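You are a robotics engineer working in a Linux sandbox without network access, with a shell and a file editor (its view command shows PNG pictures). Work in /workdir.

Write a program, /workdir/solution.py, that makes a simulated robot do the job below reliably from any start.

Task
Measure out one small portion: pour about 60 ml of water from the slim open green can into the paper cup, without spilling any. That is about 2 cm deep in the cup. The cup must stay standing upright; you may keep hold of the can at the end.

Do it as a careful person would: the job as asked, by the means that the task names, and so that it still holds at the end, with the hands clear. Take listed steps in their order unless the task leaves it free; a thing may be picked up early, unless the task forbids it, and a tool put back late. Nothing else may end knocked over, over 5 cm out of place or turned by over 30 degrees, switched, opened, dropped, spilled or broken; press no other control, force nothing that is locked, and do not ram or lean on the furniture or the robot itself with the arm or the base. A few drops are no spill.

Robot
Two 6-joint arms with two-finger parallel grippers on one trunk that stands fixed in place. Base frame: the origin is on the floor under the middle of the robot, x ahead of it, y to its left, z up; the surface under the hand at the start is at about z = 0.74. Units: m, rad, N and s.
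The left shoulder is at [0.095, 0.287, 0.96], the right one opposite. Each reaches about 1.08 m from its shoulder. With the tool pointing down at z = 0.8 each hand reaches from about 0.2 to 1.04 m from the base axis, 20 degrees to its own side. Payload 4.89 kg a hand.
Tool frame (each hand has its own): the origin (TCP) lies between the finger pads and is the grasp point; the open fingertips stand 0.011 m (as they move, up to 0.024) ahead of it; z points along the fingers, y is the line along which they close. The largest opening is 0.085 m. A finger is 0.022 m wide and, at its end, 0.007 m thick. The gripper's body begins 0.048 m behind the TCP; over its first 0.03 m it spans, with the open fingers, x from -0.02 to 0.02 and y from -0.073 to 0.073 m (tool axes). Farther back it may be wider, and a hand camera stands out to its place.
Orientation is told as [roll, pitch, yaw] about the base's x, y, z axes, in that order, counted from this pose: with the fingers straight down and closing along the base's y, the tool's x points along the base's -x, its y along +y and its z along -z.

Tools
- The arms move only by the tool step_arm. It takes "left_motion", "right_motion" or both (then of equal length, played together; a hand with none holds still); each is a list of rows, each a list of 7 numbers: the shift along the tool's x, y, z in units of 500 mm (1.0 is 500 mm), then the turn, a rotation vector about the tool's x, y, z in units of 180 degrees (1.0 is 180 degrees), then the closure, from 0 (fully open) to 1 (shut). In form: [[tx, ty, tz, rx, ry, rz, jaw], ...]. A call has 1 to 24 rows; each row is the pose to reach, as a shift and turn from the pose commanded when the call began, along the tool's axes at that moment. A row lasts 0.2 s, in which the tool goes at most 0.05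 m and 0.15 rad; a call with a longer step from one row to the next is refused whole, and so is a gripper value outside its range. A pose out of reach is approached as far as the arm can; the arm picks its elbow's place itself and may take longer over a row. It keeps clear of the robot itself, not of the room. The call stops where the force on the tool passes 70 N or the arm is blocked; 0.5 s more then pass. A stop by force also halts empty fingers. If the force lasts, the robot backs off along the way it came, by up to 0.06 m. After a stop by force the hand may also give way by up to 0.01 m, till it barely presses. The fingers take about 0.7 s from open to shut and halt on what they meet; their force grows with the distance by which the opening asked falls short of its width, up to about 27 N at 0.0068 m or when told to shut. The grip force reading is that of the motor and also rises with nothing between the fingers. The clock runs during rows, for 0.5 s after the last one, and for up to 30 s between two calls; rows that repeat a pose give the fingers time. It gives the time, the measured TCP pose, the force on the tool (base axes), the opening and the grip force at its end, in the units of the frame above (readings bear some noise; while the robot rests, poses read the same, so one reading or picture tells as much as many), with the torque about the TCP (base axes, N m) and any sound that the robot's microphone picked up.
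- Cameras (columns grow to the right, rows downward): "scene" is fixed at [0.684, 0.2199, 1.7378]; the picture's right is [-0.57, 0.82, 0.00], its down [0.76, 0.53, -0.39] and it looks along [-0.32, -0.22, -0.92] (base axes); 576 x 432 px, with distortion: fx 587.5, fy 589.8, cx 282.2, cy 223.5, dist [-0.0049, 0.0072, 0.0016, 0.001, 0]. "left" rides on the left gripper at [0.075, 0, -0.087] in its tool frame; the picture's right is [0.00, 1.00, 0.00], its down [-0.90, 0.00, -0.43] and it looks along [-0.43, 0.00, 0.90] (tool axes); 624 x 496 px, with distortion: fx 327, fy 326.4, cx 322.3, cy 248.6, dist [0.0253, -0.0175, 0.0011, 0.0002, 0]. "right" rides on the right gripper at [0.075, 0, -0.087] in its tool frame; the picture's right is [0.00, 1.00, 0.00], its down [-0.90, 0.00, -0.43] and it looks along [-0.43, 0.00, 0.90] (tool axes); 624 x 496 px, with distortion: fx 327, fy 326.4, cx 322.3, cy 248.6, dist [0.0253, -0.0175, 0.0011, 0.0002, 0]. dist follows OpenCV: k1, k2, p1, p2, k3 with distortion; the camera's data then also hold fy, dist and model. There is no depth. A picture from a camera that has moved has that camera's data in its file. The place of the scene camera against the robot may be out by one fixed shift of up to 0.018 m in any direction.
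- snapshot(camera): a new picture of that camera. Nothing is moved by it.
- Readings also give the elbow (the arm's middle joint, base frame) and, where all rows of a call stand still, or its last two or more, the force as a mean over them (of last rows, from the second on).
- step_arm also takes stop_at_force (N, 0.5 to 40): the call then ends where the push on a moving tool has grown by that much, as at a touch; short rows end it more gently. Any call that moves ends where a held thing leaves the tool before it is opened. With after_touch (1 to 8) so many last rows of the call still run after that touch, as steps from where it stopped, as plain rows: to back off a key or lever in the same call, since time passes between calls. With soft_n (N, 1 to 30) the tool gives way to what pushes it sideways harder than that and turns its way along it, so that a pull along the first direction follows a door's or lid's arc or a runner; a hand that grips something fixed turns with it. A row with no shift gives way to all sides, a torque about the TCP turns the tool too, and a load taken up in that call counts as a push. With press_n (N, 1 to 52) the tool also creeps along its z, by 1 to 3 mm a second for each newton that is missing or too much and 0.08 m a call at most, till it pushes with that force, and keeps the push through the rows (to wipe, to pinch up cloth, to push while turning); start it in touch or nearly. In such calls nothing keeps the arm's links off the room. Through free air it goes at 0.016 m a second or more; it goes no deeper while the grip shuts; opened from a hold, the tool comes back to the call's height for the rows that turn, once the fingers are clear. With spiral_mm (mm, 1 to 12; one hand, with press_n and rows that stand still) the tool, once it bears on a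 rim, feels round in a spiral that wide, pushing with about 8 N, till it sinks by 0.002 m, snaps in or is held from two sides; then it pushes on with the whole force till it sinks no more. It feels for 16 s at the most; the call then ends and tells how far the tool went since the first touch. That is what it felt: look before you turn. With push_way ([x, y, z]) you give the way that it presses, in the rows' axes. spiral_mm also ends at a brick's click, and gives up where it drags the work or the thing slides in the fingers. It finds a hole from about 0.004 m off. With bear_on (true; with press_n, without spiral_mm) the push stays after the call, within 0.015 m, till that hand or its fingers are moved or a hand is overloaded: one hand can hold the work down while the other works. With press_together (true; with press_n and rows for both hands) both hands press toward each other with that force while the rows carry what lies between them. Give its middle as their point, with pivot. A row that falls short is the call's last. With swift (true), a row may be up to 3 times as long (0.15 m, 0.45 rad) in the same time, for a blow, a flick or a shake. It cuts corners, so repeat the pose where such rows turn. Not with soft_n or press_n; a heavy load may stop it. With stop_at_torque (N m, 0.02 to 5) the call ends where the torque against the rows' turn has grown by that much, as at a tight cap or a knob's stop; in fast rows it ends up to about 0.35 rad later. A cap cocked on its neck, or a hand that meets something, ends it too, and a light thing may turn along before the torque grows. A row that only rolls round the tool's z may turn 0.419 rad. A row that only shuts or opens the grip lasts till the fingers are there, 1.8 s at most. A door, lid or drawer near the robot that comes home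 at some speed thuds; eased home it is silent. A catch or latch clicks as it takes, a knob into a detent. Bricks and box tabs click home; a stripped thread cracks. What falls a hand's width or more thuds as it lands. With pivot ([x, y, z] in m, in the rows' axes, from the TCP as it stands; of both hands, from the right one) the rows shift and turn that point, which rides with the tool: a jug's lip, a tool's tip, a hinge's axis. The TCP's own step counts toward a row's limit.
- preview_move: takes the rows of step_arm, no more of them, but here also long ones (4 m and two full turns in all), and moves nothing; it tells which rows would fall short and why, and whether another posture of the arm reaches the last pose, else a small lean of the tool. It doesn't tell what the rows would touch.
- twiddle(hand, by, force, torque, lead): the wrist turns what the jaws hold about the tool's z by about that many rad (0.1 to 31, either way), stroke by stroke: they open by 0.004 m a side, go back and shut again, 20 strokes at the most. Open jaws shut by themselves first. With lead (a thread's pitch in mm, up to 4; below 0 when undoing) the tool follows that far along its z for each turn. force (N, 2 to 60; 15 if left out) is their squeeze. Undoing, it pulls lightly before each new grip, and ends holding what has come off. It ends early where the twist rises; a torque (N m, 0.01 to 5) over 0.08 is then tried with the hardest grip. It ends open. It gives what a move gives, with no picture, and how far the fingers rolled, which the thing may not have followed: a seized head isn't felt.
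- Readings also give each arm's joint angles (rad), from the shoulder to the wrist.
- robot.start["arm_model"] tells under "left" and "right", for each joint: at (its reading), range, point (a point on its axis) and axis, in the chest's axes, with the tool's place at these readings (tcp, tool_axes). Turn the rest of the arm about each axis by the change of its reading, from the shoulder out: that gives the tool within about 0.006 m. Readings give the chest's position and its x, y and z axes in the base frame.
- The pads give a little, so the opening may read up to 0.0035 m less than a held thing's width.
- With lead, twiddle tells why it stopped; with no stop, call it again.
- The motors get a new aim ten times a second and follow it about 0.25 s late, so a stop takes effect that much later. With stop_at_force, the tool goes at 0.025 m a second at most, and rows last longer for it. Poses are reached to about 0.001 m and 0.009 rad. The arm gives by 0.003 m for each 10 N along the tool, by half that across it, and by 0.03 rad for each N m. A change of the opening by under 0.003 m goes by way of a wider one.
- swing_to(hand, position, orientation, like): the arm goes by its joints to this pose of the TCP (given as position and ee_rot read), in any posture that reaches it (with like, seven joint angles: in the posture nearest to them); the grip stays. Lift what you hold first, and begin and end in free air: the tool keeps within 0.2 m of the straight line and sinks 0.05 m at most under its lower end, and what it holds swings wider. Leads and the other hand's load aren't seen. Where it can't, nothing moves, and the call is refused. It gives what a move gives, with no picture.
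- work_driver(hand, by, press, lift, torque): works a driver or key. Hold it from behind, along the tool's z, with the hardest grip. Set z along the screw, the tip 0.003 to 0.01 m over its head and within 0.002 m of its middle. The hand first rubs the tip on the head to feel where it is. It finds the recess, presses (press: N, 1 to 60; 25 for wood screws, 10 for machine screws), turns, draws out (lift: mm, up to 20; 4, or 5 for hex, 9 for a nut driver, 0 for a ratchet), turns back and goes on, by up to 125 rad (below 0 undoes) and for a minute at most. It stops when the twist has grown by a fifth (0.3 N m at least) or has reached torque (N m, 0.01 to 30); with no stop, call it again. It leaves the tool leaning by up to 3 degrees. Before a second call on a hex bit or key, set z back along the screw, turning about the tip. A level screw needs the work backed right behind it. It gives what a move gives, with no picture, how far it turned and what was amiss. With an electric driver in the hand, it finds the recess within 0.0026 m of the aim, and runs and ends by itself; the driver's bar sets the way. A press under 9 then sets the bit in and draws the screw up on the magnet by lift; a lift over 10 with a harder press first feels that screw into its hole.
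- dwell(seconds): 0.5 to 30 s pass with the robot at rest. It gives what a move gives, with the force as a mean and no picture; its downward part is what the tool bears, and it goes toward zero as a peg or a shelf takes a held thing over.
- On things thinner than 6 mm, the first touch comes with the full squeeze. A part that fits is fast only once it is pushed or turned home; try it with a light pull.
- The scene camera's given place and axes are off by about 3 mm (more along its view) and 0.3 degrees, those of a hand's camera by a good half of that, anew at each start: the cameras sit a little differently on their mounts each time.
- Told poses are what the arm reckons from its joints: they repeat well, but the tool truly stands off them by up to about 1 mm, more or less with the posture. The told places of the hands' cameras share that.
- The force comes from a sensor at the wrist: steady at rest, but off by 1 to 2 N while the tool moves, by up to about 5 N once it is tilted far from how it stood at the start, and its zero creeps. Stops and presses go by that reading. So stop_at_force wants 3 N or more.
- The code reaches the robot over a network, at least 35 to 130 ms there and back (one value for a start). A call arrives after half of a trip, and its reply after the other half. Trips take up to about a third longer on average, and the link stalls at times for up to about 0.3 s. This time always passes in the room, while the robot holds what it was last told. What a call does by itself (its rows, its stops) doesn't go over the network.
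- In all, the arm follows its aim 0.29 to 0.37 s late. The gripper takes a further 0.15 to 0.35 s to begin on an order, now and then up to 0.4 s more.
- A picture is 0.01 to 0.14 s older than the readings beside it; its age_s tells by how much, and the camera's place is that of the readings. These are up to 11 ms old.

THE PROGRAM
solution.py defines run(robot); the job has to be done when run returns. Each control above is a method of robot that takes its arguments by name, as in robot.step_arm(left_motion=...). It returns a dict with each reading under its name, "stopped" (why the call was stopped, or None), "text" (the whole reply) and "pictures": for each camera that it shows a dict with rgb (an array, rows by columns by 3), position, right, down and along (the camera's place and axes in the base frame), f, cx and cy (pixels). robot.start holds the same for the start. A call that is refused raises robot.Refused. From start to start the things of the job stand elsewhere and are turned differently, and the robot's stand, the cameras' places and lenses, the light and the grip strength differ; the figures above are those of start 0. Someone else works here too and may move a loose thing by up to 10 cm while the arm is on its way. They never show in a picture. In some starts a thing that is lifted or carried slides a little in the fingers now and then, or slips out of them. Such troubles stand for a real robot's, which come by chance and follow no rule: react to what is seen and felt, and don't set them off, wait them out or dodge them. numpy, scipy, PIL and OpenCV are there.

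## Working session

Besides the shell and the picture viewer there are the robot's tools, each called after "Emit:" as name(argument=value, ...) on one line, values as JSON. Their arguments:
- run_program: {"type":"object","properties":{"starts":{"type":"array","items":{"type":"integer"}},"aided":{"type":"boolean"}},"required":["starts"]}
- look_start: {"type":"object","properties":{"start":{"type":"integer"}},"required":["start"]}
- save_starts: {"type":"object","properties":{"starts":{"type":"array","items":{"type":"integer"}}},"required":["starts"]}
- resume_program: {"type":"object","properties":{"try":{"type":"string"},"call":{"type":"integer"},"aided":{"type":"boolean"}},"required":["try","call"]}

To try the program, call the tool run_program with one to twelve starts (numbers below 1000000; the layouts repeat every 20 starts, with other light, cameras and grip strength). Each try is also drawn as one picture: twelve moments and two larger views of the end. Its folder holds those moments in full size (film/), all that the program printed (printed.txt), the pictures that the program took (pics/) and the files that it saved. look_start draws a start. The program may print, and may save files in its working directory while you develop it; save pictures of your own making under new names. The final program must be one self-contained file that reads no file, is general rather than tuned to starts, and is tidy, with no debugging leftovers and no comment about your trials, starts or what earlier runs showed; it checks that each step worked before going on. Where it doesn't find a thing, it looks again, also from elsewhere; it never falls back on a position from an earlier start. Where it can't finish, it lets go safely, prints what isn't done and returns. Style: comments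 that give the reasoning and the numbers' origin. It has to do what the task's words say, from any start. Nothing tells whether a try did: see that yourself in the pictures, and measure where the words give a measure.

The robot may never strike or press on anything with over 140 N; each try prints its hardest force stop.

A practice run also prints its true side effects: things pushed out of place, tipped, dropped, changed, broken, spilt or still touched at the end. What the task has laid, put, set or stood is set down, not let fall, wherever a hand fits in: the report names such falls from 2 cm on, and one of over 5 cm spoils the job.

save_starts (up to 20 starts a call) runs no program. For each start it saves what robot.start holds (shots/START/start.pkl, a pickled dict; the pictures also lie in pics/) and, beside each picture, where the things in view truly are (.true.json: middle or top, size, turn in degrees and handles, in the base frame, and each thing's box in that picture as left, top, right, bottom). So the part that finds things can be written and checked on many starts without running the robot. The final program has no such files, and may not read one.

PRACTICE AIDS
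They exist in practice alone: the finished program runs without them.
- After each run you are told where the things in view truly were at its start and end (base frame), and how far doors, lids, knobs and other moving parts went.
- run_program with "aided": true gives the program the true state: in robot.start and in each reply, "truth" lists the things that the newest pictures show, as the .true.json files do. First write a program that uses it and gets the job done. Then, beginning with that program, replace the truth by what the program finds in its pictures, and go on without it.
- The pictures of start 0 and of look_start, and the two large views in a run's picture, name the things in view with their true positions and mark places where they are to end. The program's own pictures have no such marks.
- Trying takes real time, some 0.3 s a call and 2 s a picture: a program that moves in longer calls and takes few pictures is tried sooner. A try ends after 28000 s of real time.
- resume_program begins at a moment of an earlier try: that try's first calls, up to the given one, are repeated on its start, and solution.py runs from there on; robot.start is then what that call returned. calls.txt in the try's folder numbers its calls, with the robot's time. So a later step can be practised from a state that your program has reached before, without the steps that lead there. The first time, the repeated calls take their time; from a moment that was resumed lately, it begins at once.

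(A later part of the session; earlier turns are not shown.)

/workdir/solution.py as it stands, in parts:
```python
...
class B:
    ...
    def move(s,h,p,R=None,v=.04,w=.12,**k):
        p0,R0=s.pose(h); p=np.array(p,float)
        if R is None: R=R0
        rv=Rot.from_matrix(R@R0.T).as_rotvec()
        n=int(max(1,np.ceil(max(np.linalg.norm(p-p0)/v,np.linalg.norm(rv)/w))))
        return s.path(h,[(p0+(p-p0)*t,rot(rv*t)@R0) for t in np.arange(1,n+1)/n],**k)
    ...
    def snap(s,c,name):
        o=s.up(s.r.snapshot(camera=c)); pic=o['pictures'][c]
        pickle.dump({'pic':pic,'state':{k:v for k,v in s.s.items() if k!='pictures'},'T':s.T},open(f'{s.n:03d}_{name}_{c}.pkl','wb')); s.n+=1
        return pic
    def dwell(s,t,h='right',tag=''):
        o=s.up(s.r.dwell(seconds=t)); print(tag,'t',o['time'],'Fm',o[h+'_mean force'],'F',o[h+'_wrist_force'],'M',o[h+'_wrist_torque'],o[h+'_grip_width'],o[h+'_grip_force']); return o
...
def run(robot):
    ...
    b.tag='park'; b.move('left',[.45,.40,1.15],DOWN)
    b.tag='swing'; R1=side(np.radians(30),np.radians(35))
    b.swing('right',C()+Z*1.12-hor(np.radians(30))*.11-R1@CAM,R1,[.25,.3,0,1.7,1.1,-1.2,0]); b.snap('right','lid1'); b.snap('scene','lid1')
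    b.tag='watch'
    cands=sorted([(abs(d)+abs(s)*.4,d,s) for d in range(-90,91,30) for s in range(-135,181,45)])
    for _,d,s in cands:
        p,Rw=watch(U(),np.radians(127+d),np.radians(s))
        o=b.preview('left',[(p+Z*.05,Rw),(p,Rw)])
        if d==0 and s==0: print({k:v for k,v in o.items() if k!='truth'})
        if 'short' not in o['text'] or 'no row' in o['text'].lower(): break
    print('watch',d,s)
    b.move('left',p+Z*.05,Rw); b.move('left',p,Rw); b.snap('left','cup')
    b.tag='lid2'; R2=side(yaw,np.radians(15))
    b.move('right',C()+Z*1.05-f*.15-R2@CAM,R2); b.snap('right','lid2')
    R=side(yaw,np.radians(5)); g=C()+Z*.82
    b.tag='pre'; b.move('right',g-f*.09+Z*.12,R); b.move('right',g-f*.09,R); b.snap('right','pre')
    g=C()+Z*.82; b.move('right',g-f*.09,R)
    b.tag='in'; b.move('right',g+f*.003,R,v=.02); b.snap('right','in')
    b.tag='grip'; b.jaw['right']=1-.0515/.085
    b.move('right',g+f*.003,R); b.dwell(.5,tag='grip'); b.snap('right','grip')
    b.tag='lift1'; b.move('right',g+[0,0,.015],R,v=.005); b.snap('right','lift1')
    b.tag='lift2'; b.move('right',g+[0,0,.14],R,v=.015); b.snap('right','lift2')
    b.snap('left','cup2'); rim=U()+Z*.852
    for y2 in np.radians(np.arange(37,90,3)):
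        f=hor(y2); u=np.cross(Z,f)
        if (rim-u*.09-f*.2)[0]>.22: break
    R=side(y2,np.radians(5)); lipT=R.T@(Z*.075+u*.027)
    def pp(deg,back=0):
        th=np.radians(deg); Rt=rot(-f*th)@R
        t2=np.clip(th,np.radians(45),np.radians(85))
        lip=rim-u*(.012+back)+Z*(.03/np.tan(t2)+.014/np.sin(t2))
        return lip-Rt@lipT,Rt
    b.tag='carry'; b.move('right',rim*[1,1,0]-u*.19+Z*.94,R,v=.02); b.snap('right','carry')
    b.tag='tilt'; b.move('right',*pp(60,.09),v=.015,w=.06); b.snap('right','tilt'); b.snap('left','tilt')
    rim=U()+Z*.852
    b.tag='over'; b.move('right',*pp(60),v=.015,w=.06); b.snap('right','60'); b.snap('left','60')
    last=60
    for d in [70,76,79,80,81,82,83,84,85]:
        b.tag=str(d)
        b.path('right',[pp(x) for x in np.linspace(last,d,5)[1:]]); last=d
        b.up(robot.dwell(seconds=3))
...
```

View /workdir/pics/m.png

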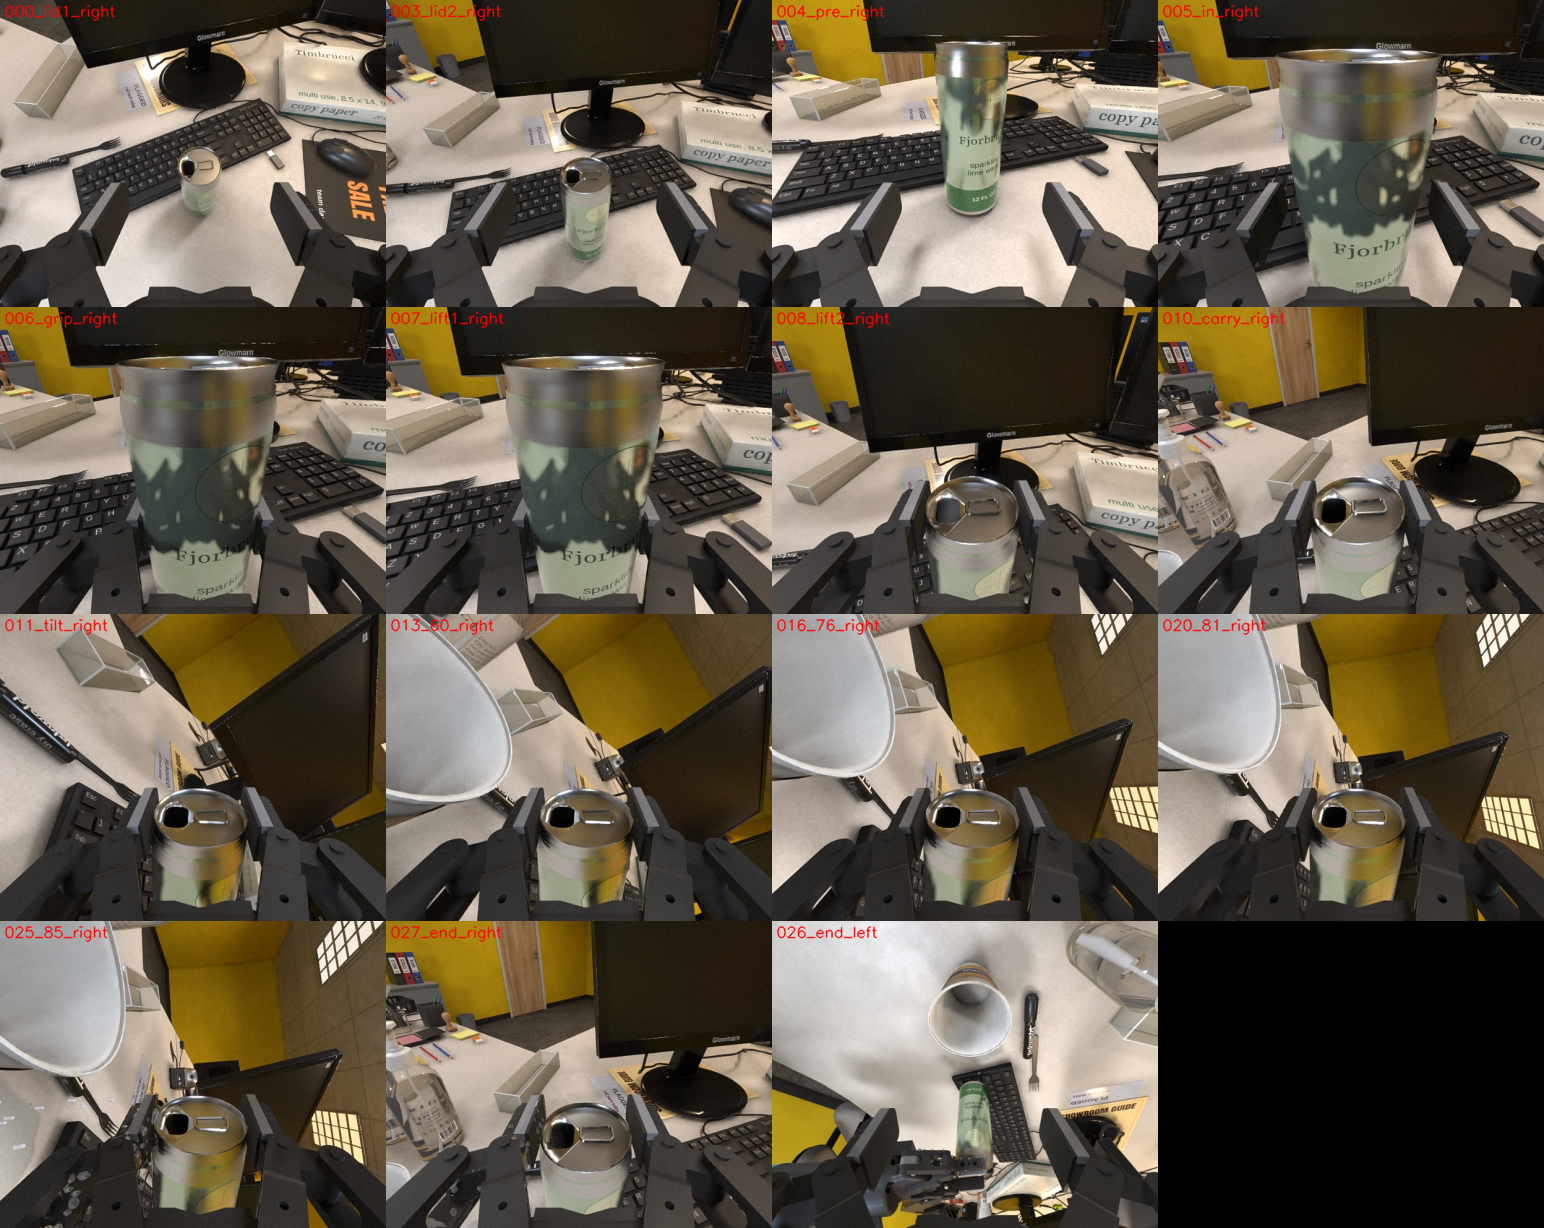

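```bash
cd /workdir; python3 - <<'E'
s=open('solution.py').read()
s=s.replace("1-.0515/.085","1-.049/.085")
s=s.replace("b.tag='lift1'; b.move('right',g+[0,0,.015],R,v=.005); b.snap('right','lift1')\n    ","")
s=s.replace("b.move('right',g+[0,0,.14],R,v=.015)","b.move('right',g+f*.003+[0,0,.055],R,v=.005)")
s=s.replace("-u*.19+Z*.94","-u*.19+Z*.875")
s=s.replace("        if d==0 and s==0: print({k:v for k,v in o.items() if k!='truth'})\n","")
s=s.replace("b.dwell(.5,tag='grip'); ","")
open('solution.py','w').write(s)
E
```

```text
(no output)
```

Emit:
run_program(starts=[1,2,3,4,5,6,8,9,10,11,12,15], aided=true)

```text
start 1: the program ran to its end; ended at 84 s after 63 calls; force stops 0; side effects: none; picture: runs/006_start1/film.png
truly, at the start (base frame, m): open slim can middle [0.664, -0.08, 0.817], turned -143.0 degrees; paper cup middle [0.437, 0.236, 0.796], turned -170.0 degrees; back sanitizer bottle pump middle [0.529, 0.37, 0.942], slid to -0.0 (shut 0.0, open 0.013); front sanitizer bottle pump middle [0.5, 0.461, 0.95], slid to -0.0 (shut 0.0, open 0.013); back sanitizer bottle middle [0.533, 0.371, 0.831], turned -160.0 degrees; front sanitizer bottle middle [0.497, 0.459, 0.835], turned 172.0 degrees; space key middle [0.639, -0.001, 0.754], slid to 0.0 (shut 0.0, open 0.003); second alt key middle [0.698, -0.041, 0.754], slid to 0.0 (shut 0.0, open 0.003); system key middle [0.718, -0.055, 0.754], slid to 0.0 (shut 0.0, open 0.003); alt key middle [0.58, 0.039, 0.754], slid to 0.0 (shut 0.0, open 0.003); letter n key middle [0.664, 0.005, 0.755], slid to 0.0 (shut 0.0, open 0.003); letter b key middle [0.648, 0.016, 0.755], slid to 0.0 (shut 0.0, open 0.003); letter m key middle [0.679, -0.006, 0.755], slid to 0.0 (shut 0.0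, open 0.003); letter v key middle [0.632, 0.026, 0.755], slid to 0.0 (shut 0.0, open 0.003); comma key middle [0.695, -0.016, 0.755], slid to 0.0 (shut 0.0, open 0.003); letter c key middle [0.617, 0.037, 0.755], slid to 0.0 (shut 0.0, open 0.003)
truly, at the end (base frame, m): open slim can middle [0.547, 0.082, 0.868], turned -143.0 degrees; paper cup middle [0.437, 0.236, 0.796], turned -170.0 degrees; caps key middle [0.566, 0.094, 0.756], slid to 0.0 (shut 0.0, open 0.003); shift key middle [0.56, 0.076, 0.755], slid to 0.0 (shut 0.0, open 0.003); control key middle [0.541, 0.066, 0.754], slid to 0.0 (shut 0.0, open 0.003); tab key middle [0.575, 0.111, 0.757], slid to 0.0 (shut 0.0, open 0.003); letter a key middle [0.588, 0.08, 0.756], slid to 0.0 (shut 0.0, open 0.003); letter q key middle [0.595, 0.098, 0.757], slid to 0.0 (shut 0.0, open 0.003); letter z key middle [0.585, 0.059, 0.755], slid to 0.0 (shut 0.0, open 0.003); tick key middle [0.582, 0.13, 0.758], slid to 0.0 (shut 0.0, open 0.003); one key middle [0.598, 0.119, 0.758], slid to 0.0 (shut 0.0, open 0.003); letter s key middle [0.604, 0.069, 0.756], slid to 0.0 (shut 0.0, open 0.003); letter w key middle [0.61, 0.087, 0.757], slid to 0.0 (shut 0.0, open 0.003); two key middle [0.613, 0.108, 0.758], slid to 0.0 (shut 0.0, open 0.003); letter x key middle [0.601, 0.048, 0.755], slid to 0.0 (shut 0.0, open 0.003); escape key middle [0.594, 0.148, 0.759], slid to 0.0 (shut 0.0, open 0.003)
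truly, parts that move: back sanitizer bottle pump slides from 0 (shut) to 13 (open) mm: -0 at the start, -0 to -0 on the way, -0 at the end; front sanitizer bottle pump slides from 0 (shut) to 13 (open) mm: -0 at the start, -0 to -0 on the way, -0 at the end; space key slides from 0 (shut) to 3 (open) mm: 0 at the start, 0 to 0 on the way, 0 at the end; second alt key slides from 0 (shut) to 3 (open) mm: 0 at the start, 0 to 0 on the way, 0 at the end; system key slides from 0 (shut) to 3 (open) mm: 0 at the start, 0 to 0 on the way, 0 at the end; alt key slides from 0 (shut) to 3 (open) mm: 0 at the start, 0 to 0 on the way, 0 at the end; letter n key slides from 0 (shut) to 3 (open) mm: 0 at the start, 0 to 0 on the way, 0 at the end; letter b key slides from 0 (shut) to 3 (open) mm: 0 at the start, 0 to 0 on the way, 0 at the end
watch 0 0

start 2: the program ran to its end; ended at 83 s after 63 calls; force stops 0; side effects: spilled 8 ml or g; spilled 8 ml, and the words allow no drop; something was spilt; picture: runs/006_start2/film.png
truly, at the start (base frame, m): open slim can middle [0.714, -0.029, 0.817], turned -143.0 degrees; paper cup middle [0.493, 0.14, 0.796], turned -29.0 degrees; back sanitizer bottle pump middle [0.579, 0.42, 0.942], slid to -0.0 (shut 0.0, open 0.013); front sanitizer bottle pump middle [0.55, 0.512, 0.95], slid to -0.0 (shut 0.0, open 0.013); back sanitizer bottle middle [0.582, 0.422, 0.831], turned -160.0 degrees; marker cap middle [0.58, 0.319, 0.75], turned 46.0 degrees; tick key middle [0.632, 0.18, 0.758], slid to 0.0 (shut 0.0, open 0.003); marker middle [0.613, 0.285, 0.749], turned 46.0 degrees; escape key middle [0.644, 0.198, 0.759], slid to 0.0 (shut 0.0, open 0.003); tab key middle [0.625, 0.162, 0.757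], slid to 0.0 (shut 0.0, open 0.003); caps key middle [0.616, 0.144, 0.756], slid to 0.0 (shut 0.0, open 0.003); one key middle [0.647, 0.169, 0.758], slid to 0.0 (shut 0.0, open 0.003); control key middle [0.591, 0.116, 0.754], slid to 0.0 (shut 0.0, open 0.003); shift key middle [0.61, 0.126, 0.755], slid to 0.0 (shut 0.0, open 0.003); front sanitizer bottle middle [0.547, 0.509, 0.835], turned 172.0 degrees; letter q key middle [0.645, 0.148, 0.757], slid to 0.0 (shut 0.0, open 0.003)
truly, at the end (base frame, m): open slim can middle [0.608, -0.011, 0.85], turned -143.0 degrees; paper cup middle [0.493, 0.14, 0.796], turned -29.0 degrees; space key middle [0.689, 0.049, 0.754], slid to 0.0 (shut 0.0, open 0.003); alt key middle [0.63, 0.089, 0.754], slid to 0.0 (shut 0.0, open 0.003); function key middle [0.611, 0.102, 0.754], slid to 0.0 (shut 0.0, open 0.003); letter c key middle [0.667, 0.087, 0.755], slid to 0.0 (shut 0.0, open 0.003); letter v key middle [0.682, 0.077, 0.755], slid to 0.0 (shut 0.0, open 0.003); letter x key middle [0.651, 0.098, 0.755], slid to 0.0 (shut 0.0, open 0.003); letter b key middle [0.698, 0.066, 0.755], slid to 0.0 (shut 0.0, open 0.003); letter z key middle [0.635, 0.109, 0.755], slid to 0.0 (shut 0.0, open 0.003); letter n key middle [0.714, 0.055, 0.755], slid to 0.0 (shut 0.0, open 0.003); control key middle [0.591, 0.116, 0.754], slid to 0.0 (shut 0.0, open 0.003); letter f key middle [0.685, 0.098, 0.756], slid to 0.0 (shut 0.0, open 0.003); letter d key middle [0.669, 0.108, 0.756], slid to 0.0 (shut 0.0, open 0.003); letter m key middle [0.729, 0.045, 0.755], slid to 0.0 (shut 0.0, open 0.003); letter g key middle [0.701, 0.087, 0.756], slid to 0.0 (shut 0.0, open 0.003)
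truly, parts that move: back sanitizer bottle pump slides from 0 (shut) to 13 (open) mm: -0 at the start, -0 to -0 on the way, -0 at the end; front sanitizer bottle pump slides from 0 (shut) to 13 (open) mm: -0 at the start, -0 to -0 on the way, -0 at the end; tick key slides from 0 (shut) to 3 (open) mm: 0 at the start, 0 to 0 on the way, 0 at the end; escape key slides from 0 (shut) to 3 (open) mm: 0 at the start, 0 to 0 on the way, 0 at the end; tab key slides from 0 (shut) to 3 (open) mm: 0 at the start, 0 to 0 on the way, 0 at the end; caps key slides from 0 (shut) to 3 (open) mm: 0 at the start, 0 to 0 on the way, 0 at the end; one key slides from 0 (shut) to 3 (open) mm: 0 at the start, 0 to 0 on the way, 0 at the end; control key slides from 0 (shut) to 3 (open) mm: 0 at the start, 0 to 0 on the way, 0 at the end
watch 0 0

start 3: the program ran to its end; ended at 86 s after 63 calls; force stops 0; side effects: none; picture: runs/006_start3/film.png
truly, at the start (base frame, m): open slim can middle [0.714, -0.08, 0.817], turned -143.0 degrees; paper cup middle [0.39, -0.059, 0.796], turned 170.0 degrees; back sanitizer bottle pump middle [0.579, 0.37, 0.942], slid to -0.0 (shut 0.0, open 0.013); front sanitizer bottle pump middle [0.55, 0.461, 0.95], slid to -0.0 (shut 0.0, open 0.013); back sanitizer bottle middle [0.583, 0.371, 0.831], turned -160.0 degrees; tick key middle [0.632, 0.13, 0.758], slid to 0.0 (shut 0.0, open 0.003); tab key middle [0.625, 0.111, 0.757], slid to 0.0 (shut 0.0, open 0.003); escape key middle [0.644, 0.148, 0.759], slid to 0.0 (shut 0.0, open 0.003); caps key middle [0.616, 0.094, 0.756], slid to 0.0 (shut 0.0, open 0.003); one key middle [0.648, 0.119, 0.758], slid to 0.0 (shut 0.0, open 0.003); shift key middle [0.61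, 0.076, 0.755], slid to 0.0 (shut 0.0, open 0.003); control key middle [0.591, 0.066, 0.754], slid to 0.0 (shut 0.0, open 0.003); letter q key middle [0.645, 0.098, 0.757], slid to 0.0 (shut 0.0, open 0.003); letter a key middle [0.638, 0.08, 0.756], slid to 0.0 (shut 0.0, open 0.003); two key middle [0.663, 0.108, 0.758], slid to 0.0 (shut 0.0, open 0.003); function one key middle [0.676, 0.126, 0.759], slid to 0.0 (shut 0.0, open 0.003)
truly, at the end (base frame, m): open slim can middle [0.502, -0.212, 0.872], turned -143.0 degrees; paper cup middle [0.39, -0.059, 0.796], turned 170.0 degrees; chair left armrest middle [0.545, -0.454, 0.752], slid to 0.065 (shut 0.0, open 0.07); space key middle [0.689, -0.001, 0.754], slid to 0.0 (shut 0.0, open 0.003); alt key middle [0.63, 0.039, 0.754], slid to 0.0 (shut 0.0, open 0.003); function key middle [0.611, 0.052, 0.754], slid to 0.0 (shut 0.0, open 0.003); control key middle [0.591, 0.066, 0.754], slid to 0.0 (shut 0.0, open 0.003); letter c key middle [0.667, 0.037, 0.755], slid to 0.0 (shut 0.0, open 0.003); letter v key middle [0.682, 0.026, 0.755], slid to 0.0 (shut 0.0, open 0.003); letter x key middle [0.651, 0.048, 0.755], slid to 0.0 (shut 0.0, open 0.003); second alt key middle [0.748, -0.041, 0.754], slid to 0.0 (shut 0.0, open 0.003); letter b key middle [0.698, 0.016, 0.755], slid to 0.0 (shut 0.0, open 0.003); letter z key middle [0.635, 0.058, 0.755], slid to 0.0 (shut 0.0, open 0.003); letter n key middle [0.714, 0.005, 0.755], slid to 0.0 (shut 0.0, open 0.003); letter m key middle [0.729, -0.006, 0.755], slid to 0.0 (shut 0.0, open 0.003); shift key middle [0.61, 0.076, 0.755], slid to 0.0 (shut 0.0, open 0.003)
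truly, parts that move: back sanitizer bottle pump slides from 0 (shut) to 13 (open) mm: -0 at the start, -0 to -0 on the way, -0 at the end; front sanitizer bottle pump slides from 0 (shut) to 13 (open) mm: -0 at the start, -0 to -0 on the way, -0 at the end; tick key slides from 0 (shut) to 3 (open) mm: 0 at the start, 0 to 0 on the way, 0 at the end; tab key slides from 0 (shut) to 3 (open) mm: 0 at the start, 0 to 0 on the way, 0 at the end; escape key slides from 0 (shut) to 3 (open) mm: 0 at the start, 0 to 0 on the way, 0 at the end; caps key slides from 0 (shut) to 3 (open) mm: 0 at the start, 0 to 0 on the way, 0 at the end; one key slides from 0 (shut) to 3 (open) mm: 0 at the start, 0 to 0 on the way, 0 at the end; shift key slides from 0 (shut) to 3 (open) mm: 0 at the start, 0 to 0 on the way, 0 at the end
watch 0 0

start 4: the program ran to its end; ended at 85 s after 63 calls; force stops 0; side effects: none; picture: runs/006_start4/film.png
truly, at the start (base frame, m): open slim can middle [0.664, -0.03, 0.817], turned -143.0 degrees; paper cup middle [0.325, 0.07, 0.796], turned -55.0 degrees; back sanitizer bottle pump middle [0.529, 0.42, 0.942], slid to -0.0 (shut 0.0, open 0.013); front sanitizer bottle pump middle [0.5, 0.511, 0.95], slid to -0.0 (shut 0.0, open 0.013); back sanitizer bottle middle [0.533, 0.421, 0.831], turned -160.0 degrees; marker cap middle [0.53, 0.319, 0.75], turned 46.0 degrees; marker middle [0.564, 0.285, 0.749], turned 46.0 degrees; escape key middle [0.594, 0.198, 0.759], slid to 0.0 (shut 0.0, open 0.003); tick key middle [0.582, 0.18, 0.758], slid to 0.0 (shut 0.0, open 0.003); front sanitizer bottle middle [0.497, 0.509, 0.835], turned 172.0 degrees; tab key middle [0.575, 0.161, 0.757], slid to 0.0 (shut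 0.0, open 0.003); one key middle [0.598, 0.169, 0.758], slid to 0.0 (shut 0.0, open 0.003); caps key middle [0.566, 0.144, 0.756], slid to 0.0 (shut 0.0, open 0.003); function one key middle [0.626, 0.176, 0.759], slid to 0.0 (shut 0.0, open 0.003); letter q key middle [0.595, 0.148, 0.757], slid to 0.0 (shut 0.0, open 0.003); two key middle [0.613, 0.158, 0.758], slid to 0.0 (shut 0.0, open 0.003)
truly, at the end (base frame, m): open slim can middle [0.444, -0.079, 0.868], turned -140.0 degrees; paper cup middle [0.325, 0.07, 0.796], turned -55.0 degrees; function key middle [0.561, 0.102, 0.754], slid to 0.0 (shut 0.0, open 0.003); alt key middle [0.58, 0.089, 0.754], slid to 0.0 (shut 0.0, open 0.003); control key middle [0.541, 0.116, 0.754], slid to 0.0 (shut 0.0, open 0.003); space key middle [0.639, 0.049, 0.754], slid to 0.0 (shut 0.0, open 0.003); letter z key middle [0.585, 0.109, 0.755], slid to 0.0 (shut 0.0, open 0.003); shift key middle [0.56, 0.126, 0.755], slid to 0.0 (shut 0.0, open 0.003); letter x key middle [0.601, 0.098, 0.755], slid to 0.0 (shut 0.0, open 0.003); letter c key middle [0.617, 0.087, 0.755], slid to 0.0 (shut 0.0, open 0.003); letter v key middle [0.632, 0.076, 0.755], slid to 0.0 (shut 0.0, open 0.003); letter b key middle [0.648, 0.066, 0.755], slid to 0.0 (shut 0.0, open 0.003); letter a key middle [0.588, 0.13, 0.756], slid to 0.0 (shut 0.0, open 0.003); letter s key middle [0.604, 0.119, 0.756], slid to 0.0 (shut 0.0, open 0.003); caps key middle [0.566, 0.144, 0.756], slid to 0.0 (shut 0.0, open 0.003); letter d key middle [0.619, 0.108, 0.756], slid to 0.0 (shut 0.0, open 0.003)
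truly, parts that move: back sanitizer bottle pump slides from 0 (shut) to 13 (open) mm: -0 at the start, -0 to -0 on the way, -0 at the end; front sanitizer bottle pump slides from 0 (shut) to 13 (open) mm: -0 at the start, -0 to -0 on the way, -0 at the end; escape key slides from 0 (shut) to 3 (open) mm: 0 at the start, 0 to 0 on the way, 0 at the end; tick key slides from 0 (shut) to 3 (open) mm: 0 at the start, 0 to 0 on the way, 0 at the end; tab key slides from 0 (shut) to 3 (open) mm: 0 at the start, 0 to 0 on the way, 0 at the end; one key slides from 0 (shut) to 3 (open) mm: 0 at the start, 0 to 0 on the way, 0 at the end; caps key slides from 0 (shut) to 3 (open) mm: 0 at the start, 0 to 0 on the way, 0 at the end; function one key slides from 0 (shut) to 3 (open) mm: 0 at the start, 0 to 0 on the way, 0 at the end
watch 0 0

start 5: the program ran to its end; ended at 87 s after 63 calls; force stops 0; side effects: none; picture: runs/006_start5/film.png
truly, at the start (base frame, m): open slim can middle [0.664, -0.13, 0.817], turned -143.0 degrees; paper cup middle [0.414, 0.231, 0.796], turned 135.0 degrees; back sanitizer bottle pump middle [0.529, 0.32, 0.942], slid to -0.0 (shut 0.0, open 0.013); front sanitizer bottle pump middle [0.5, 0.411, 0.95], slid to -0.0 (shut 0.0, open 0.013); back sanitizer bottle middle [0.533, 0.321, 0.831], turned -160.0 degrees; front sanitizer bottle middle [0.497, 0.409, 0.835], turned 172.0 degrees; marker cap middle [0.53, 0.219, 0.75], turned 46.0 degrees; marker middle [0.564, 0.185, 0.749], turned 46.0 degrees
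truly, at the end (base frame, m): open slim can middle [0.527, 0.077, 0.872], turned -143.0 degrees; paper cup middle [0.414, 0.231, 0.796], turned 135.0 degrees; tab key middle [0.575, 0.061, 0.757], slid to 0.0 (shut 0.0, open 0.003); tick key middle [0.582, 0.08, 0.758], slid to 0.0 (shut 0.0, open 0.003); caps key middle [0.566, 0.044, 0.756], slid to 0.0 (shut 0.0, open 0.003); escape key middle [0.594, 0.098, 0.759], slid to 0.0 (shut 0.0, open 0.003); shift key middle [0.56, 0.026, 0.755], slid to 0.0 (shut 0.0, open 0.003); one key middle [0.598, 0.069, 0.758], slid to 0.0 (shut 0.0, open 0.003); control key middle [0.541, 0.016, 0.754], slid to 0.0 (shut 0.0, open 0.003); letter q key middle [0.595, 0.048, 0.757], slid to 0.0 (shut 0.0, open 0.003); letter a key middle [0.588, 0.03, 0.756], slid to 0.0 (shut 0.0, open 0.003); two key middle [0.613, 0.058, 0.758], slid to 0.0 (shut 0.0, open 0.003); function key middle [0.561, 0.002, 0.754], slid to 0.0 (shut 0.0, open 0.003); letter w key middle [0.61, 0.037, 0.757], slid to 0.0 (shut 0.0, open 0.003); letter z key middle [0.585, 0.009, 0.755], slid to 0.0 (shut 0.0, open 0.003); function one key middle [0.626, 0.076, 0.759], slid to 0.0 (shut 0.0, open 0.003)
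truly, parts that move: back sanitizer bottle pump slides from 0 (shut) to 13 (open) mm: -0 at the start, -0 to -0 on the way, -0 at the end; front sanitizer bottle pump slides from 0 (shut) to 13 (open) mm: -0 at the start, -0 to -0 on the way, -0 at the end; space key slides from 0 (shut) to 3 (open) mm: 0 at the start, 0 to 0 on the way, 0 at the end; second alt key slides from 0 (shut) to 3 (open) mm: 0 at the start, 0 to 0 on the way, 0 at the end; system key slides from 0 (shut) to 3 (open) mm: 0 at the start, 0 to 0 on the way, 0 at the end; letter m key slides from 0 (shut) to 3 (open) mm: 0 at the start, 0 to 0 on the way, 0 at the end; letter n key slides from 0 (shut) to 3 (open) mm: 0 at the start, 0 to 0 on the way, 0 at the end; comma key slides from 0 (shut) to 3 (open) mm: 0 at the start, 0 to 0 on the way, 0 at the end
watch 0 0

start 6: the program ran to its end; ended at 88 s after 63 calls; force stops 0; side effects: none; picture: runs/006_start6/film.png
truly, at the start (base frame, m): open slim can middle [0.664, -0.029, 0.817], turned -143.0 degrees; paper cup middle [0.226, 0.085, 0.796], turned -175.0 degrees; back sanitizer bottle pump middle [0.529, 0.42, 0.942], slid to -0.0 (shut 0.0, open 0.013); front sanitizer bottle pump middle [0.5, 0.512, 0.95], slid to -0.0 (shut 0.0, open 0.013); back sanitizer bottle middle [0.532, 0.422, 0.831], turned -160.0 degrees; marker cap middle [0.53, 0.319, 0.75], turned 46.0 degrees; front sanitizer bottle middle [0.497, 0.509, 0.835], turned 172.0 degrees; marker middle [0.563, 0.285, 0.749], turned 46.0 degrees; escape key middle [0.594, 0.198, 0.759], slid to 0.0 (shut 0.0, open 0.003); tick key middle [0.582, 0.18, 0.758], slid to 0.0 (shut 0.0, open 0.003); tab key middle [0.575, 0.162, 0.757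], slid to 0.0 (shut 0.0, open 0.003); one key middle [0.597, 0.169, 0.758], slid to 0.0 (shut 0.0, open 0.003); caps key middle [0.566, 0.144, 0.756], slid to 0.0 (shut 0.0, open 0.003); function one key middle [0.626, 0.177, 0.759], slid to 0.0 (shut 0.0, open 0.003); letter q key middle [0.595, 0.148, 0.757], slid to 0.0 (shut 0.0, open 0.003); two key middle [0.613, 0.158, 0.758], slid to 0.0 (shut 0.0, open 0.003)
truly, at the end (base frame, m): open slim can middle [0.399, 0.008, 0.872], turned -113.0 degrees; paper cup middle [0.226, 0.085, 0.796], turned -175.0 degrees; control key middle [0.541, 0.116, 0.754], slid to 0.0 (shut 0.0, open 0.003); function key middle [0.561, 0.102, 0.754], slid to 0.0 (shut 0.0, open 0.003); shift key middle [0.56, 0.126, 0.755], slid to 0.0 (shut 0.0, open 0.003); alt key middle [0.58, 0.089, 0.754], slid to 0.0 (shut 0.0, open 0.003); letter z key middle [0.585, 0.109, 0.755], slid to 0.0 (shut 0.0, open 0.003); caps key middle [0.566, 0.144, 0.756], slid to 0.0 (shut 0.0, open 0.003); letter x key middle [0.601, 0.098, 0.755], slid to 0.0 (shut 0.0, open 0.003); letter a key middle [0.588, 0.13, 0.756], slid to 0.0 (shut 0.0, open 0.003); letter c key middle [0.617, 0.087, 0.755], slid to 0.0 (shut 0.0, open 0.003); tab key middle [0.575, 0.162, 0.757], slid to 0.0 (shut 0.0, open 0.003); letter s key middle [0.604, 0.119, 0.756], slid to 0.0 (shut 0.0, open 0.003); letter q key middle [0.595, 0.148, 0.757], slid to 0.0 (shut 0.0, open 0.003); letter d key middle [0.619, 0.108, 0.756], slid to 0.0 (shut 0.0, open 0.003); letter v key middle [0.632, 0.077, 0.755], slid to 0.0 (shut 0.0, open 0.003)
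truly, parts that move: back sanitizer bottle pump slides from 0 (shut) to 13 (open) mm: -0 at the start, -0 to -0 on the way, -0 at the end; front sanitizer bottle pump slides from 0 (shut) to 13 (open) mm: -0 at the start, -0 to -0 on the way, -0 at the end; escape key slides from 0 (shut) to 3 (open) mm: 0 at the start, 0 to 0 on the way, 0 at the end; tick key slides from 0 (shut) to 3 (open) mm: 0 at the start, 0 to 0 on the way, 0 at the end; tab key slides from 0 (shut) to 3 (open) mm: 0 at the start, 0 to 0 on the way, 0 at the end; one key slides from 0 (shut) to 3 (open) mm: 0 at the start, 0 to 0 on the way, 0 at the end; caps key slides from 0 (shut) to 3 (open) mm: 0 at the start, 0 to 0 on the way, 0 at the end; function one key slides from 0 (shut) to 3 (open) mm: 0 at the start, 0 to 0 on the way, 0 at the end
watch 0 0

start 8: the program ran to its end; ended at 87 s after 63 calls; force stops 0; side effects: none; picture: runs/006_start8/film.png
truly, at the start (base frame, m): open slim can middle [0.664, -0.08, 0.817], turned -143.0 degrees; paper cup middle [0.262, 0.083, 0.796], turned -120.0 degrees; back sanitizer bottle pump middle [0.529, 0.37, 0.942], slid to -0.0 (shut 0.0, open 0.013); front sanitizer bottle pump middle [0.5, 0.461, 0.95], slid to -0.0 (shut 0.0, open 0.013); second alt key middle [0.698, -0.041, 0.754], slid to 0.0 (shut 0.0, open 0.003); back sanitizer bottle middle [0.533, 0.371, 0.831], turned -160.0 degrees; space key middle [0.639, -0.001, 0.754], slid to 0.0 (shut 0.0, open 0.003); system key middle [0.718, -0.055, 0.754], slid to 0.0 (shut 0.0, open 0.003); menu key middle [0.737, -0.068, 0.754], slid to 0.0 (shut 0.0, open 0.003); letter m key middle [0.679, -0.006, 0.755], slid to 0.0 (shut 0.0, open 0.003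); comma key middle [0.695, -0.016, 0.755], slid to 0.0 (shut 0.0, open 0.003); letter n key middle [0.664, 0.005, 0.755], slid to 0.0 (shut 0.0, open 0.003); point key middle [0.711, -0.027, 0.755], slid to 0.0 (shut 0.0, open 0.003); letter b key middle [0.648, 0.016, 0.755], slid to 0.0 (shut 0.0, open 0.003); slash key middle [0.726, -0.038, 0.755], slid to 0.0 (shut 0.0, open 0.003); second control key middle [0.757, -0.081, 0.754], slid to 0.0 (shut 0.0, open 0.003)
truly, at the end (base frame, m): open slim can middle [0.416, -0.028, 0.874], turned -125.0 degrees; paper cup middle [0.262, 0.083, 0.796], turned -120.0 degrees; control key middle [0.541, 0.066, 0.754], slid to 0.0 (shut 0.0, open 0.003); function key middle [0.561, 0.052, 0.754], slid to 0.0 (shut 0.0, open 0.003); shift key middle [0.56, 0.076, 0.755], slid to 0.0 (shut 0.0, open 0.003); alt key middle [0.58, 0.039, 0.754], slid to 0.0 (shut 0.0, open 0.003); letter z key middle [0.585, 0.059, 0.755], slid to 0.0 (shut 0.0, open 0.003); caps key middle [0.566, 0.094, 0.756], slid to 0.0 (shut 0.0, open 0.003); letter x key middle [0.601, 0.048, 0.755], slid to 0.0 (shut 0.0, open 0.003); letter a key middle [0.588, 0.08, 0.756], slid to 0.0 (shut 0.0, open 0.003); tab key middle [0.575, 0.111, 0.757], slid to 0.0 (shut 0.0, open 0.003); letter s key middle [0.604, 0.069, 0.756], slid to 0.0 (shut 0.0, open 0.003); letter c key middle [0.617, 0.037, 0.755], slid to 0.0 (shut 0.0, open 0.003); letter q key middle [0.595, 0.098, 0.757], slid to 0.0 (shut 0.0, open 0.003); letter d key middle [0.619, 0.058, 0.756], slid to 0.0 (shut 0.0, open 0.003); letter v key middle [0.632, 0.026, 0.755], slid to 0.0 (shut 0.0, open 0.003)
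truly, parts that move: back sanitizer bottle pump slides from 0 (shut) to 13 (open) mm: -0 at the start, -0 to -0 on the way, -0 at the end; front sanitizer bottle pump slides from 0 (shut) to 13 (open) mm: -0 at the start, -0 to -0 on the way, -0 at the end; second alt key slides from 0 (shut) to 3 (open) mm: 0 at the start, 0 to 0 on the way, 0 at the end; space key slides from 0 (shut) to 3 (open) mm: 0 at the start, 0 to 0 on the way, 0 at the end; system key slides from 0 (shut) to 3 (open) mm: 0 at the start, 0 to 0 on the way, 0 at the end; menu key slides from 0 (shut) to 3 (open) mm: 0 at the start, 0 to 0 on the way, 0 at the end; letter m key slides from 0 (shut) to 3 (open) mm: 0 at the start, 0 to 0 on the way, 0 at the end; comma key slides from 0 (shut) to 3 (open) mm: 0 at the start, 0 to 0 on the way, 0 at the end
watch 0 0

start 9: the program ran to its end; ended at 85 s after 63 calls; force stops 0; side effects: none; picture: runs/006_start9/film.png
truly, at the start (base frame, m): open slim can middle [0.714, -0.08, 0.817], turned -143.0 degrees; paper cup middle [0.41, -0.011, 0.796], turned 87.0 degrees; back sanitizer bottle pump middle [0.579, 0.37, 0.942], slid to -0.0 (shut 0.0, open 0.013); back sanitizer bottle middle [0.583, 0.371, 0.831], turned -160.0 degrees; tick key middle [0.632, 0.13, 0.758], slid to 0.0 (shut 0.0, open 0.003); escape key middle [0.644, 0.148, 0.759], slid to 0.0 (shut 0.0, open 0.003); tab key middle [0.625, 0.111, 0.757], slid to 0.0 (shut 0.0, open 0.003); marker cap middle [0.58, 0.269, 0.75], turned 46.0 degrees; caps key middle [0.616, 0.094, 0.756], slid to 0.0 (shut 0.0, open 0.003); marker middle [0.614, 0.235, 0.749], turned 46.0 degrees; one key middle [0.648, 0.119, 0.758], slid to 0.0 (shut 0.0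, open 0.003); shift key middle [0.61, 0.076, 0.755], slid to 0.0 (shut 0.0, open 0.003); control key middle [0.591, 0.066, 0.754], slid to 0.0 (shut 0.0, open 0.003); letter q key middle [0.645, 0.098, 0.757], slid to 0.0 (shut 0.0, open 0.003); two key middle [0.663, 0.108, 0.758], slid to 0.0 (shut 0.0, open 0.003); letter a key middle [0.638, 0.08, 0.756], slid to 0.0 (shut 0.0, open 0.003)
truly, at the end (base frame, m): open slim can middle [0.52, -0.167, 0.858], turned -143.0 degrees; paper cup middle [0.41, -0.011, 0.796], turned 87.0 degrees; alt key middle [0.63, 0.039, 0.754], slid to 0.0 (shut 0.0, open 0.003); space key middle [0.689, -0.001, 0.754], slid to 0.0 (shut 0.0, open 0.003); function key middle [0.611, 0.052, 0.754], slid to 0.0 (shut 0.0, open 0.003); control key middle [0.591, 0.066, 0.754], slid to 0.0 (shut 0.0, open 0.003); letter c key middle [0.667, 0.037, 0.755], slid to 0.0 (shut 0.0, open 0.003); letter x key middle [0.651, 0.048, 0.755], slid to 0.0 (shut 0.0, open 0.003); letter v key middle [0.682, 0.026, 0.755], slid to 0.0 (shut 0.0, open 0.003); letter z key middle [0.635, 0.058, 0.755], slid to 0.0 (shut 0.0, open 0.003); letter b key middle [0.698, 0.016, 0.755], slid to 0.0 (shut 0.0, open 0.003); letter n key middle [0.714, 0.005, 0.755], slid to 0.0 (shut 0.0, open 0.003); shift key middle [0.61, 0.076, 0.755], slid to 0.0 (shut 0.0, open 0.003); second alt key middle [0.748, -0.041, 0.754], slid to 0.0 (shut 0.0, open 0.003); letter m key middle [0.729, -0.006, 0.755], slid to 0.0 (shut 0.0, open 0.003); letter d key middle [0.669, 0.058, 0.756], slid to 0.0 (shut 0.0, open 0.003)
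truly, parts that move: back sanitizer bottle pump slides from 0 (shut) to 13 (open) mm: -0 at the start, -0 to -0 on the way, -0 at the end; tick key slides from 0 (shut) to 3 (open) mm: 0 at the start, 0 to 0 on the way, 0 at the end; escape key slides from 0 (shut) to 3 (open) mm: 0 at the start, 0 to 0 on the way, 0 at the end; tab key slides from 0 (shut) to 3 (open) mm: 0 at the start, 0 to 0 on the way, 0 at the end; caps key slides from 0 (shut) to 3 (open) mm: 0 at the start, 0 to 0 on the way, 0 at the end; one key slides from 0 (shut) to 3 (open) mm: 0 at the start, 0 to 0 on the way, 0 at the end; shift key slides from 0 (shut) to 3 (open) mm: 0 at the start, 0 to 0 on the way, 0 at the end; control key slides from 0 (shut) to 3 (open) mm: 0 at the start, 0 to 0 on the way, 0 at the end
watch 0 0

start 10: the program ran to its end; ended at 88 s after 63 calls; force stops 0; side effects: none; picture: runs/006_start10/film.png
truly, at the start (base frame, m): open slim can middle [0.664, -0.13, 0.817], turned -143.0 degrees; paper cup middle [0.293, 0.008, 0.796], turned 50.0 degrees; back sanitizer bottle pump middle [0.529, 0.32, 0.942], slid to -0.0 (shut 0.0, open 0.013); escape key middle [0.594, 0.098, 0.759], slid to 0.0 (shut 0.0, open 0.003); back sanitizer bottle middle [0.533, 0.321, 0.831], turned -160.0 degrees; tick key middle [0.582, 0.08, 0.758], slid to 0.0 (shut 0.0, open 0.003); function one key middle [0.626, 0.076, 0.759], slid to 0.0 (shut 0.0, open 0.003); one key middle [0.598, 0.069, 0.758], slid to 0.0 (shut 0.0, open 0.003); tab key middle [0.575, 0.061, 0.757], slid to 0.0 (shut 0.0, open 0.003); two key middle [0.613, 0.058, 0.758], slid to 0.0 (shut 0.0, open 0.003); function two key middle [0.641, 0.066, 0.759], slid to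 0.0 (shut 0.0, open 0.003); marker middle [0.564, 0.185, 0.749], turned 46.0 degrees; letter q key middle [0.595, 0.048, 0.757], slid to 0.0 (shut 0.0, open 0.003); three key middle [0.629, 0.048, 0.758], slid to 0.0 (shut 0.0, open 0.003); caps key middle [0.566, 0.044, 0.756], slid to 0.0 (shut 0.0, open 0.003); function three key middle [0.657, 0.055, 0.759], slid to 0.0 (shut 0.0, open 0.003)
truly, at the end (base frame, m): open slim can middle [0.434, -0.119, 0.873], turned -132.0 degrees; paper cup middle [0.293, 0.008, 0.796], turned 50.0 degrees; control key middle [0.541, 0.016, 0.754], slid to 0.0 (shut 0.0, open 0.003); function key middle [0.561, 0.002, 0.754], slid to 0.0 (shut 0.0, open 0.003); alt key middle [0.58, -0.011, 0.754], slid to 0.0 (shut 0.0, open 0.003); shift key middle [0.56, 0.026, 0.755], slid to 0.0 (shut 0.0, open 0.003); letter z key middle [0.585, 0.009, 0.755], slid to 0.0 (shut 0.0, open 0.003); letter x key middle [0.601, -0.002, 0.755], slid to 0.0 (shut 0.0, open 0.003); caps key middle [0.566, 0.044, 0.756], slid to 0.0 (shut 0.0, open 0.003); letter c key middle [0.617, -0.013, 0.755], slid to 0.0 (shut 0.0, open 0.003); letter a key middle [0.588, 0.03, 0.756], slid to 0.0 (shut 0.0, open 0.003); space key middle [0.639, -0.051, 0.754], slid to 0.0 (shut 0.0, open 0.003); letter s key middle [0.604, 0.019, 0.756], slid to 0.0 (shut 0.0, open 0.003); letter v key middle [0.632, -0.024, 0.755], slid to 0.0 (shut 0.0, open 0.003); letter d key middle [0.619, 0.008, 0.756], slid to 0.0 (shut 0.0, open 0.003); tab key middle [0.575, 0.061, 0.757], slid to 0.0 (shut 0.0, open 0.003)
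truly, parts that move: back sanitizer bottle pump slides from 0 (shut) to 13 (open) mm: -0 at the start, -0 to -0 on the way, -0 at the end; escape key slides from 0 (shut) to 3 (open) mm: 0 at the start, 0 to 0 on the way, 0 at the end; tick key slides from 0 (shut) to 3 (open) mm: 0 at the start, 0 to 0 on the way, 0 at the end; function one key slides from 0 (shut) to 3 (open) mm: 0 at the start, 0 to 0 on the way, 0 at the end; one key slides from 0 (shut) to 3 (open) mm: 0 at the start, 0 to 0 on the way, 0 at the end; tab key slides from 0 (shut) to 3 (open) mm: 0 at the start, 0 to 0 on the way, 0 at the end; two key slides from 0 (shut) to 3 (open) mm: 0 at the start, 0 to 0 on the way, 0 at the end; function two key slides from 0 (shut) to 3 (open) mm: 0 at the start, 0 to 0 on the way, 0 at the end
watch 0 0

start 11: the program ran to its end; ended at 83 s after 63 calls; force stops 0; side effects: none; picture: runs/006_start11/film.png
truly, at the start (base frame, m): open slim can middle [0.714, -0.13, 0.817], turned -143.0 degrees; paper cup middle [0.383, 0.118, 0.796], turned -175.0 degrees; back sanitizer bottle pump middle [0.579, 0.32, 0.942], slid to -0.0 (shut 0.0, open 0.013); front sanitizer bottle pump middle [0.55, 0.411, 0.95], slid to -0.0 (shut 0.0, open 0.013); back sanitizer bottle middle [0.583, 0.321, 0.831], turned -160.0 degrees; front sanitizer bottle middle [0.547, 0.409, 0.835], turned 172.0 degrees; marker cap middle [0.58, 0.219, 0.75], turned 46.0 degrees; marker middle [0.614, 0.185, 0.749], turned 46.0 degrees; escape key middle [0.644, 0.098, 0.759], slid to 0.0 (shut 0.0, open 0.003); plastic fork middle [0.686, 0.138, 0.744], turned 138.0 degrees; tick key middle [0.632, 0.08, 0.758], slid to 0.0 (shut 0.0, open 0.003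); acrylic pen tray middle [0.798, 0.344, 0.764], turned -157.0 degrees; function one key middle [0.676, 0.076, 0.759], slid to 0.0 (shut 0.0, open 0.003); one key middle [0.648, 0.069, 0.758], slid to 0.0 (shut 0.0, open 0.003); tab key middle [0.625, 0.061, 0.757], slid to 0.0 (shut 0.0, open 0.003); function two key middle [0.691, 0.066, 0.759], slid to 0.0 (shut 0.0, open 0.003)
truly, at the end (base frame, m): open slim can middle [0.495, -0.036, 0.872], turned -144.0 degrees; paper cup middle [0.383, 0.118, 0.796], turned -175.0 degrees; control key middle [0.591, 0.016, 0.754], slid to 0.0 (shut 0.0, open 0.003); function key middle [0.611, 0.002, 0.754], slid to 0.0 (shut 0.0, open 0.003); shift key middle [0.61, 0.026, 0.755], slid to 0.0 (shut 0.0, open 0.003); alt key middle [0.63, -0.011, 0.754], slid to 0.0 (shut 0.0, open 0.003); caps key middle [0.616, 0.044, 0.756], slid to 0.0 (shut 0.0, open 0.003); letter z key middle [0.635, 0.008, 0.755], slid to 0.0 (shut 0.0, open 0.003); letter a key middle [0.638, 0.03, 0.756], slid to 0.0 (shut 0.0, open 0.003); letter x key middle [0.651, -0.002, 0.755], slid to 0.0 (shut 0.0, open 0.003); tab key middle [0.625, 0.061, 0.757], slid to 0.0 (shut 0.0, open 0.003); letter s key middle [0.654, 0.019, 0.756], slid to 0.0 (shut 0.0, open 0.003); letter q key middle [0.645, 0.048, 0.757], slid to 0.0 (shut 0.0, open 0.003); letter c key middle [0.667, -0.013, 0.755], slid to 0.0 (shut 0.0, open 0.003); tick key middle [0.632, 0.08, 0.758], slid to 0.0 (shut 0.0, open 0.003); letter d key middle [0.669, 0.008, 0.756], slid to 0.0 (shut 0.0, open 0.003)
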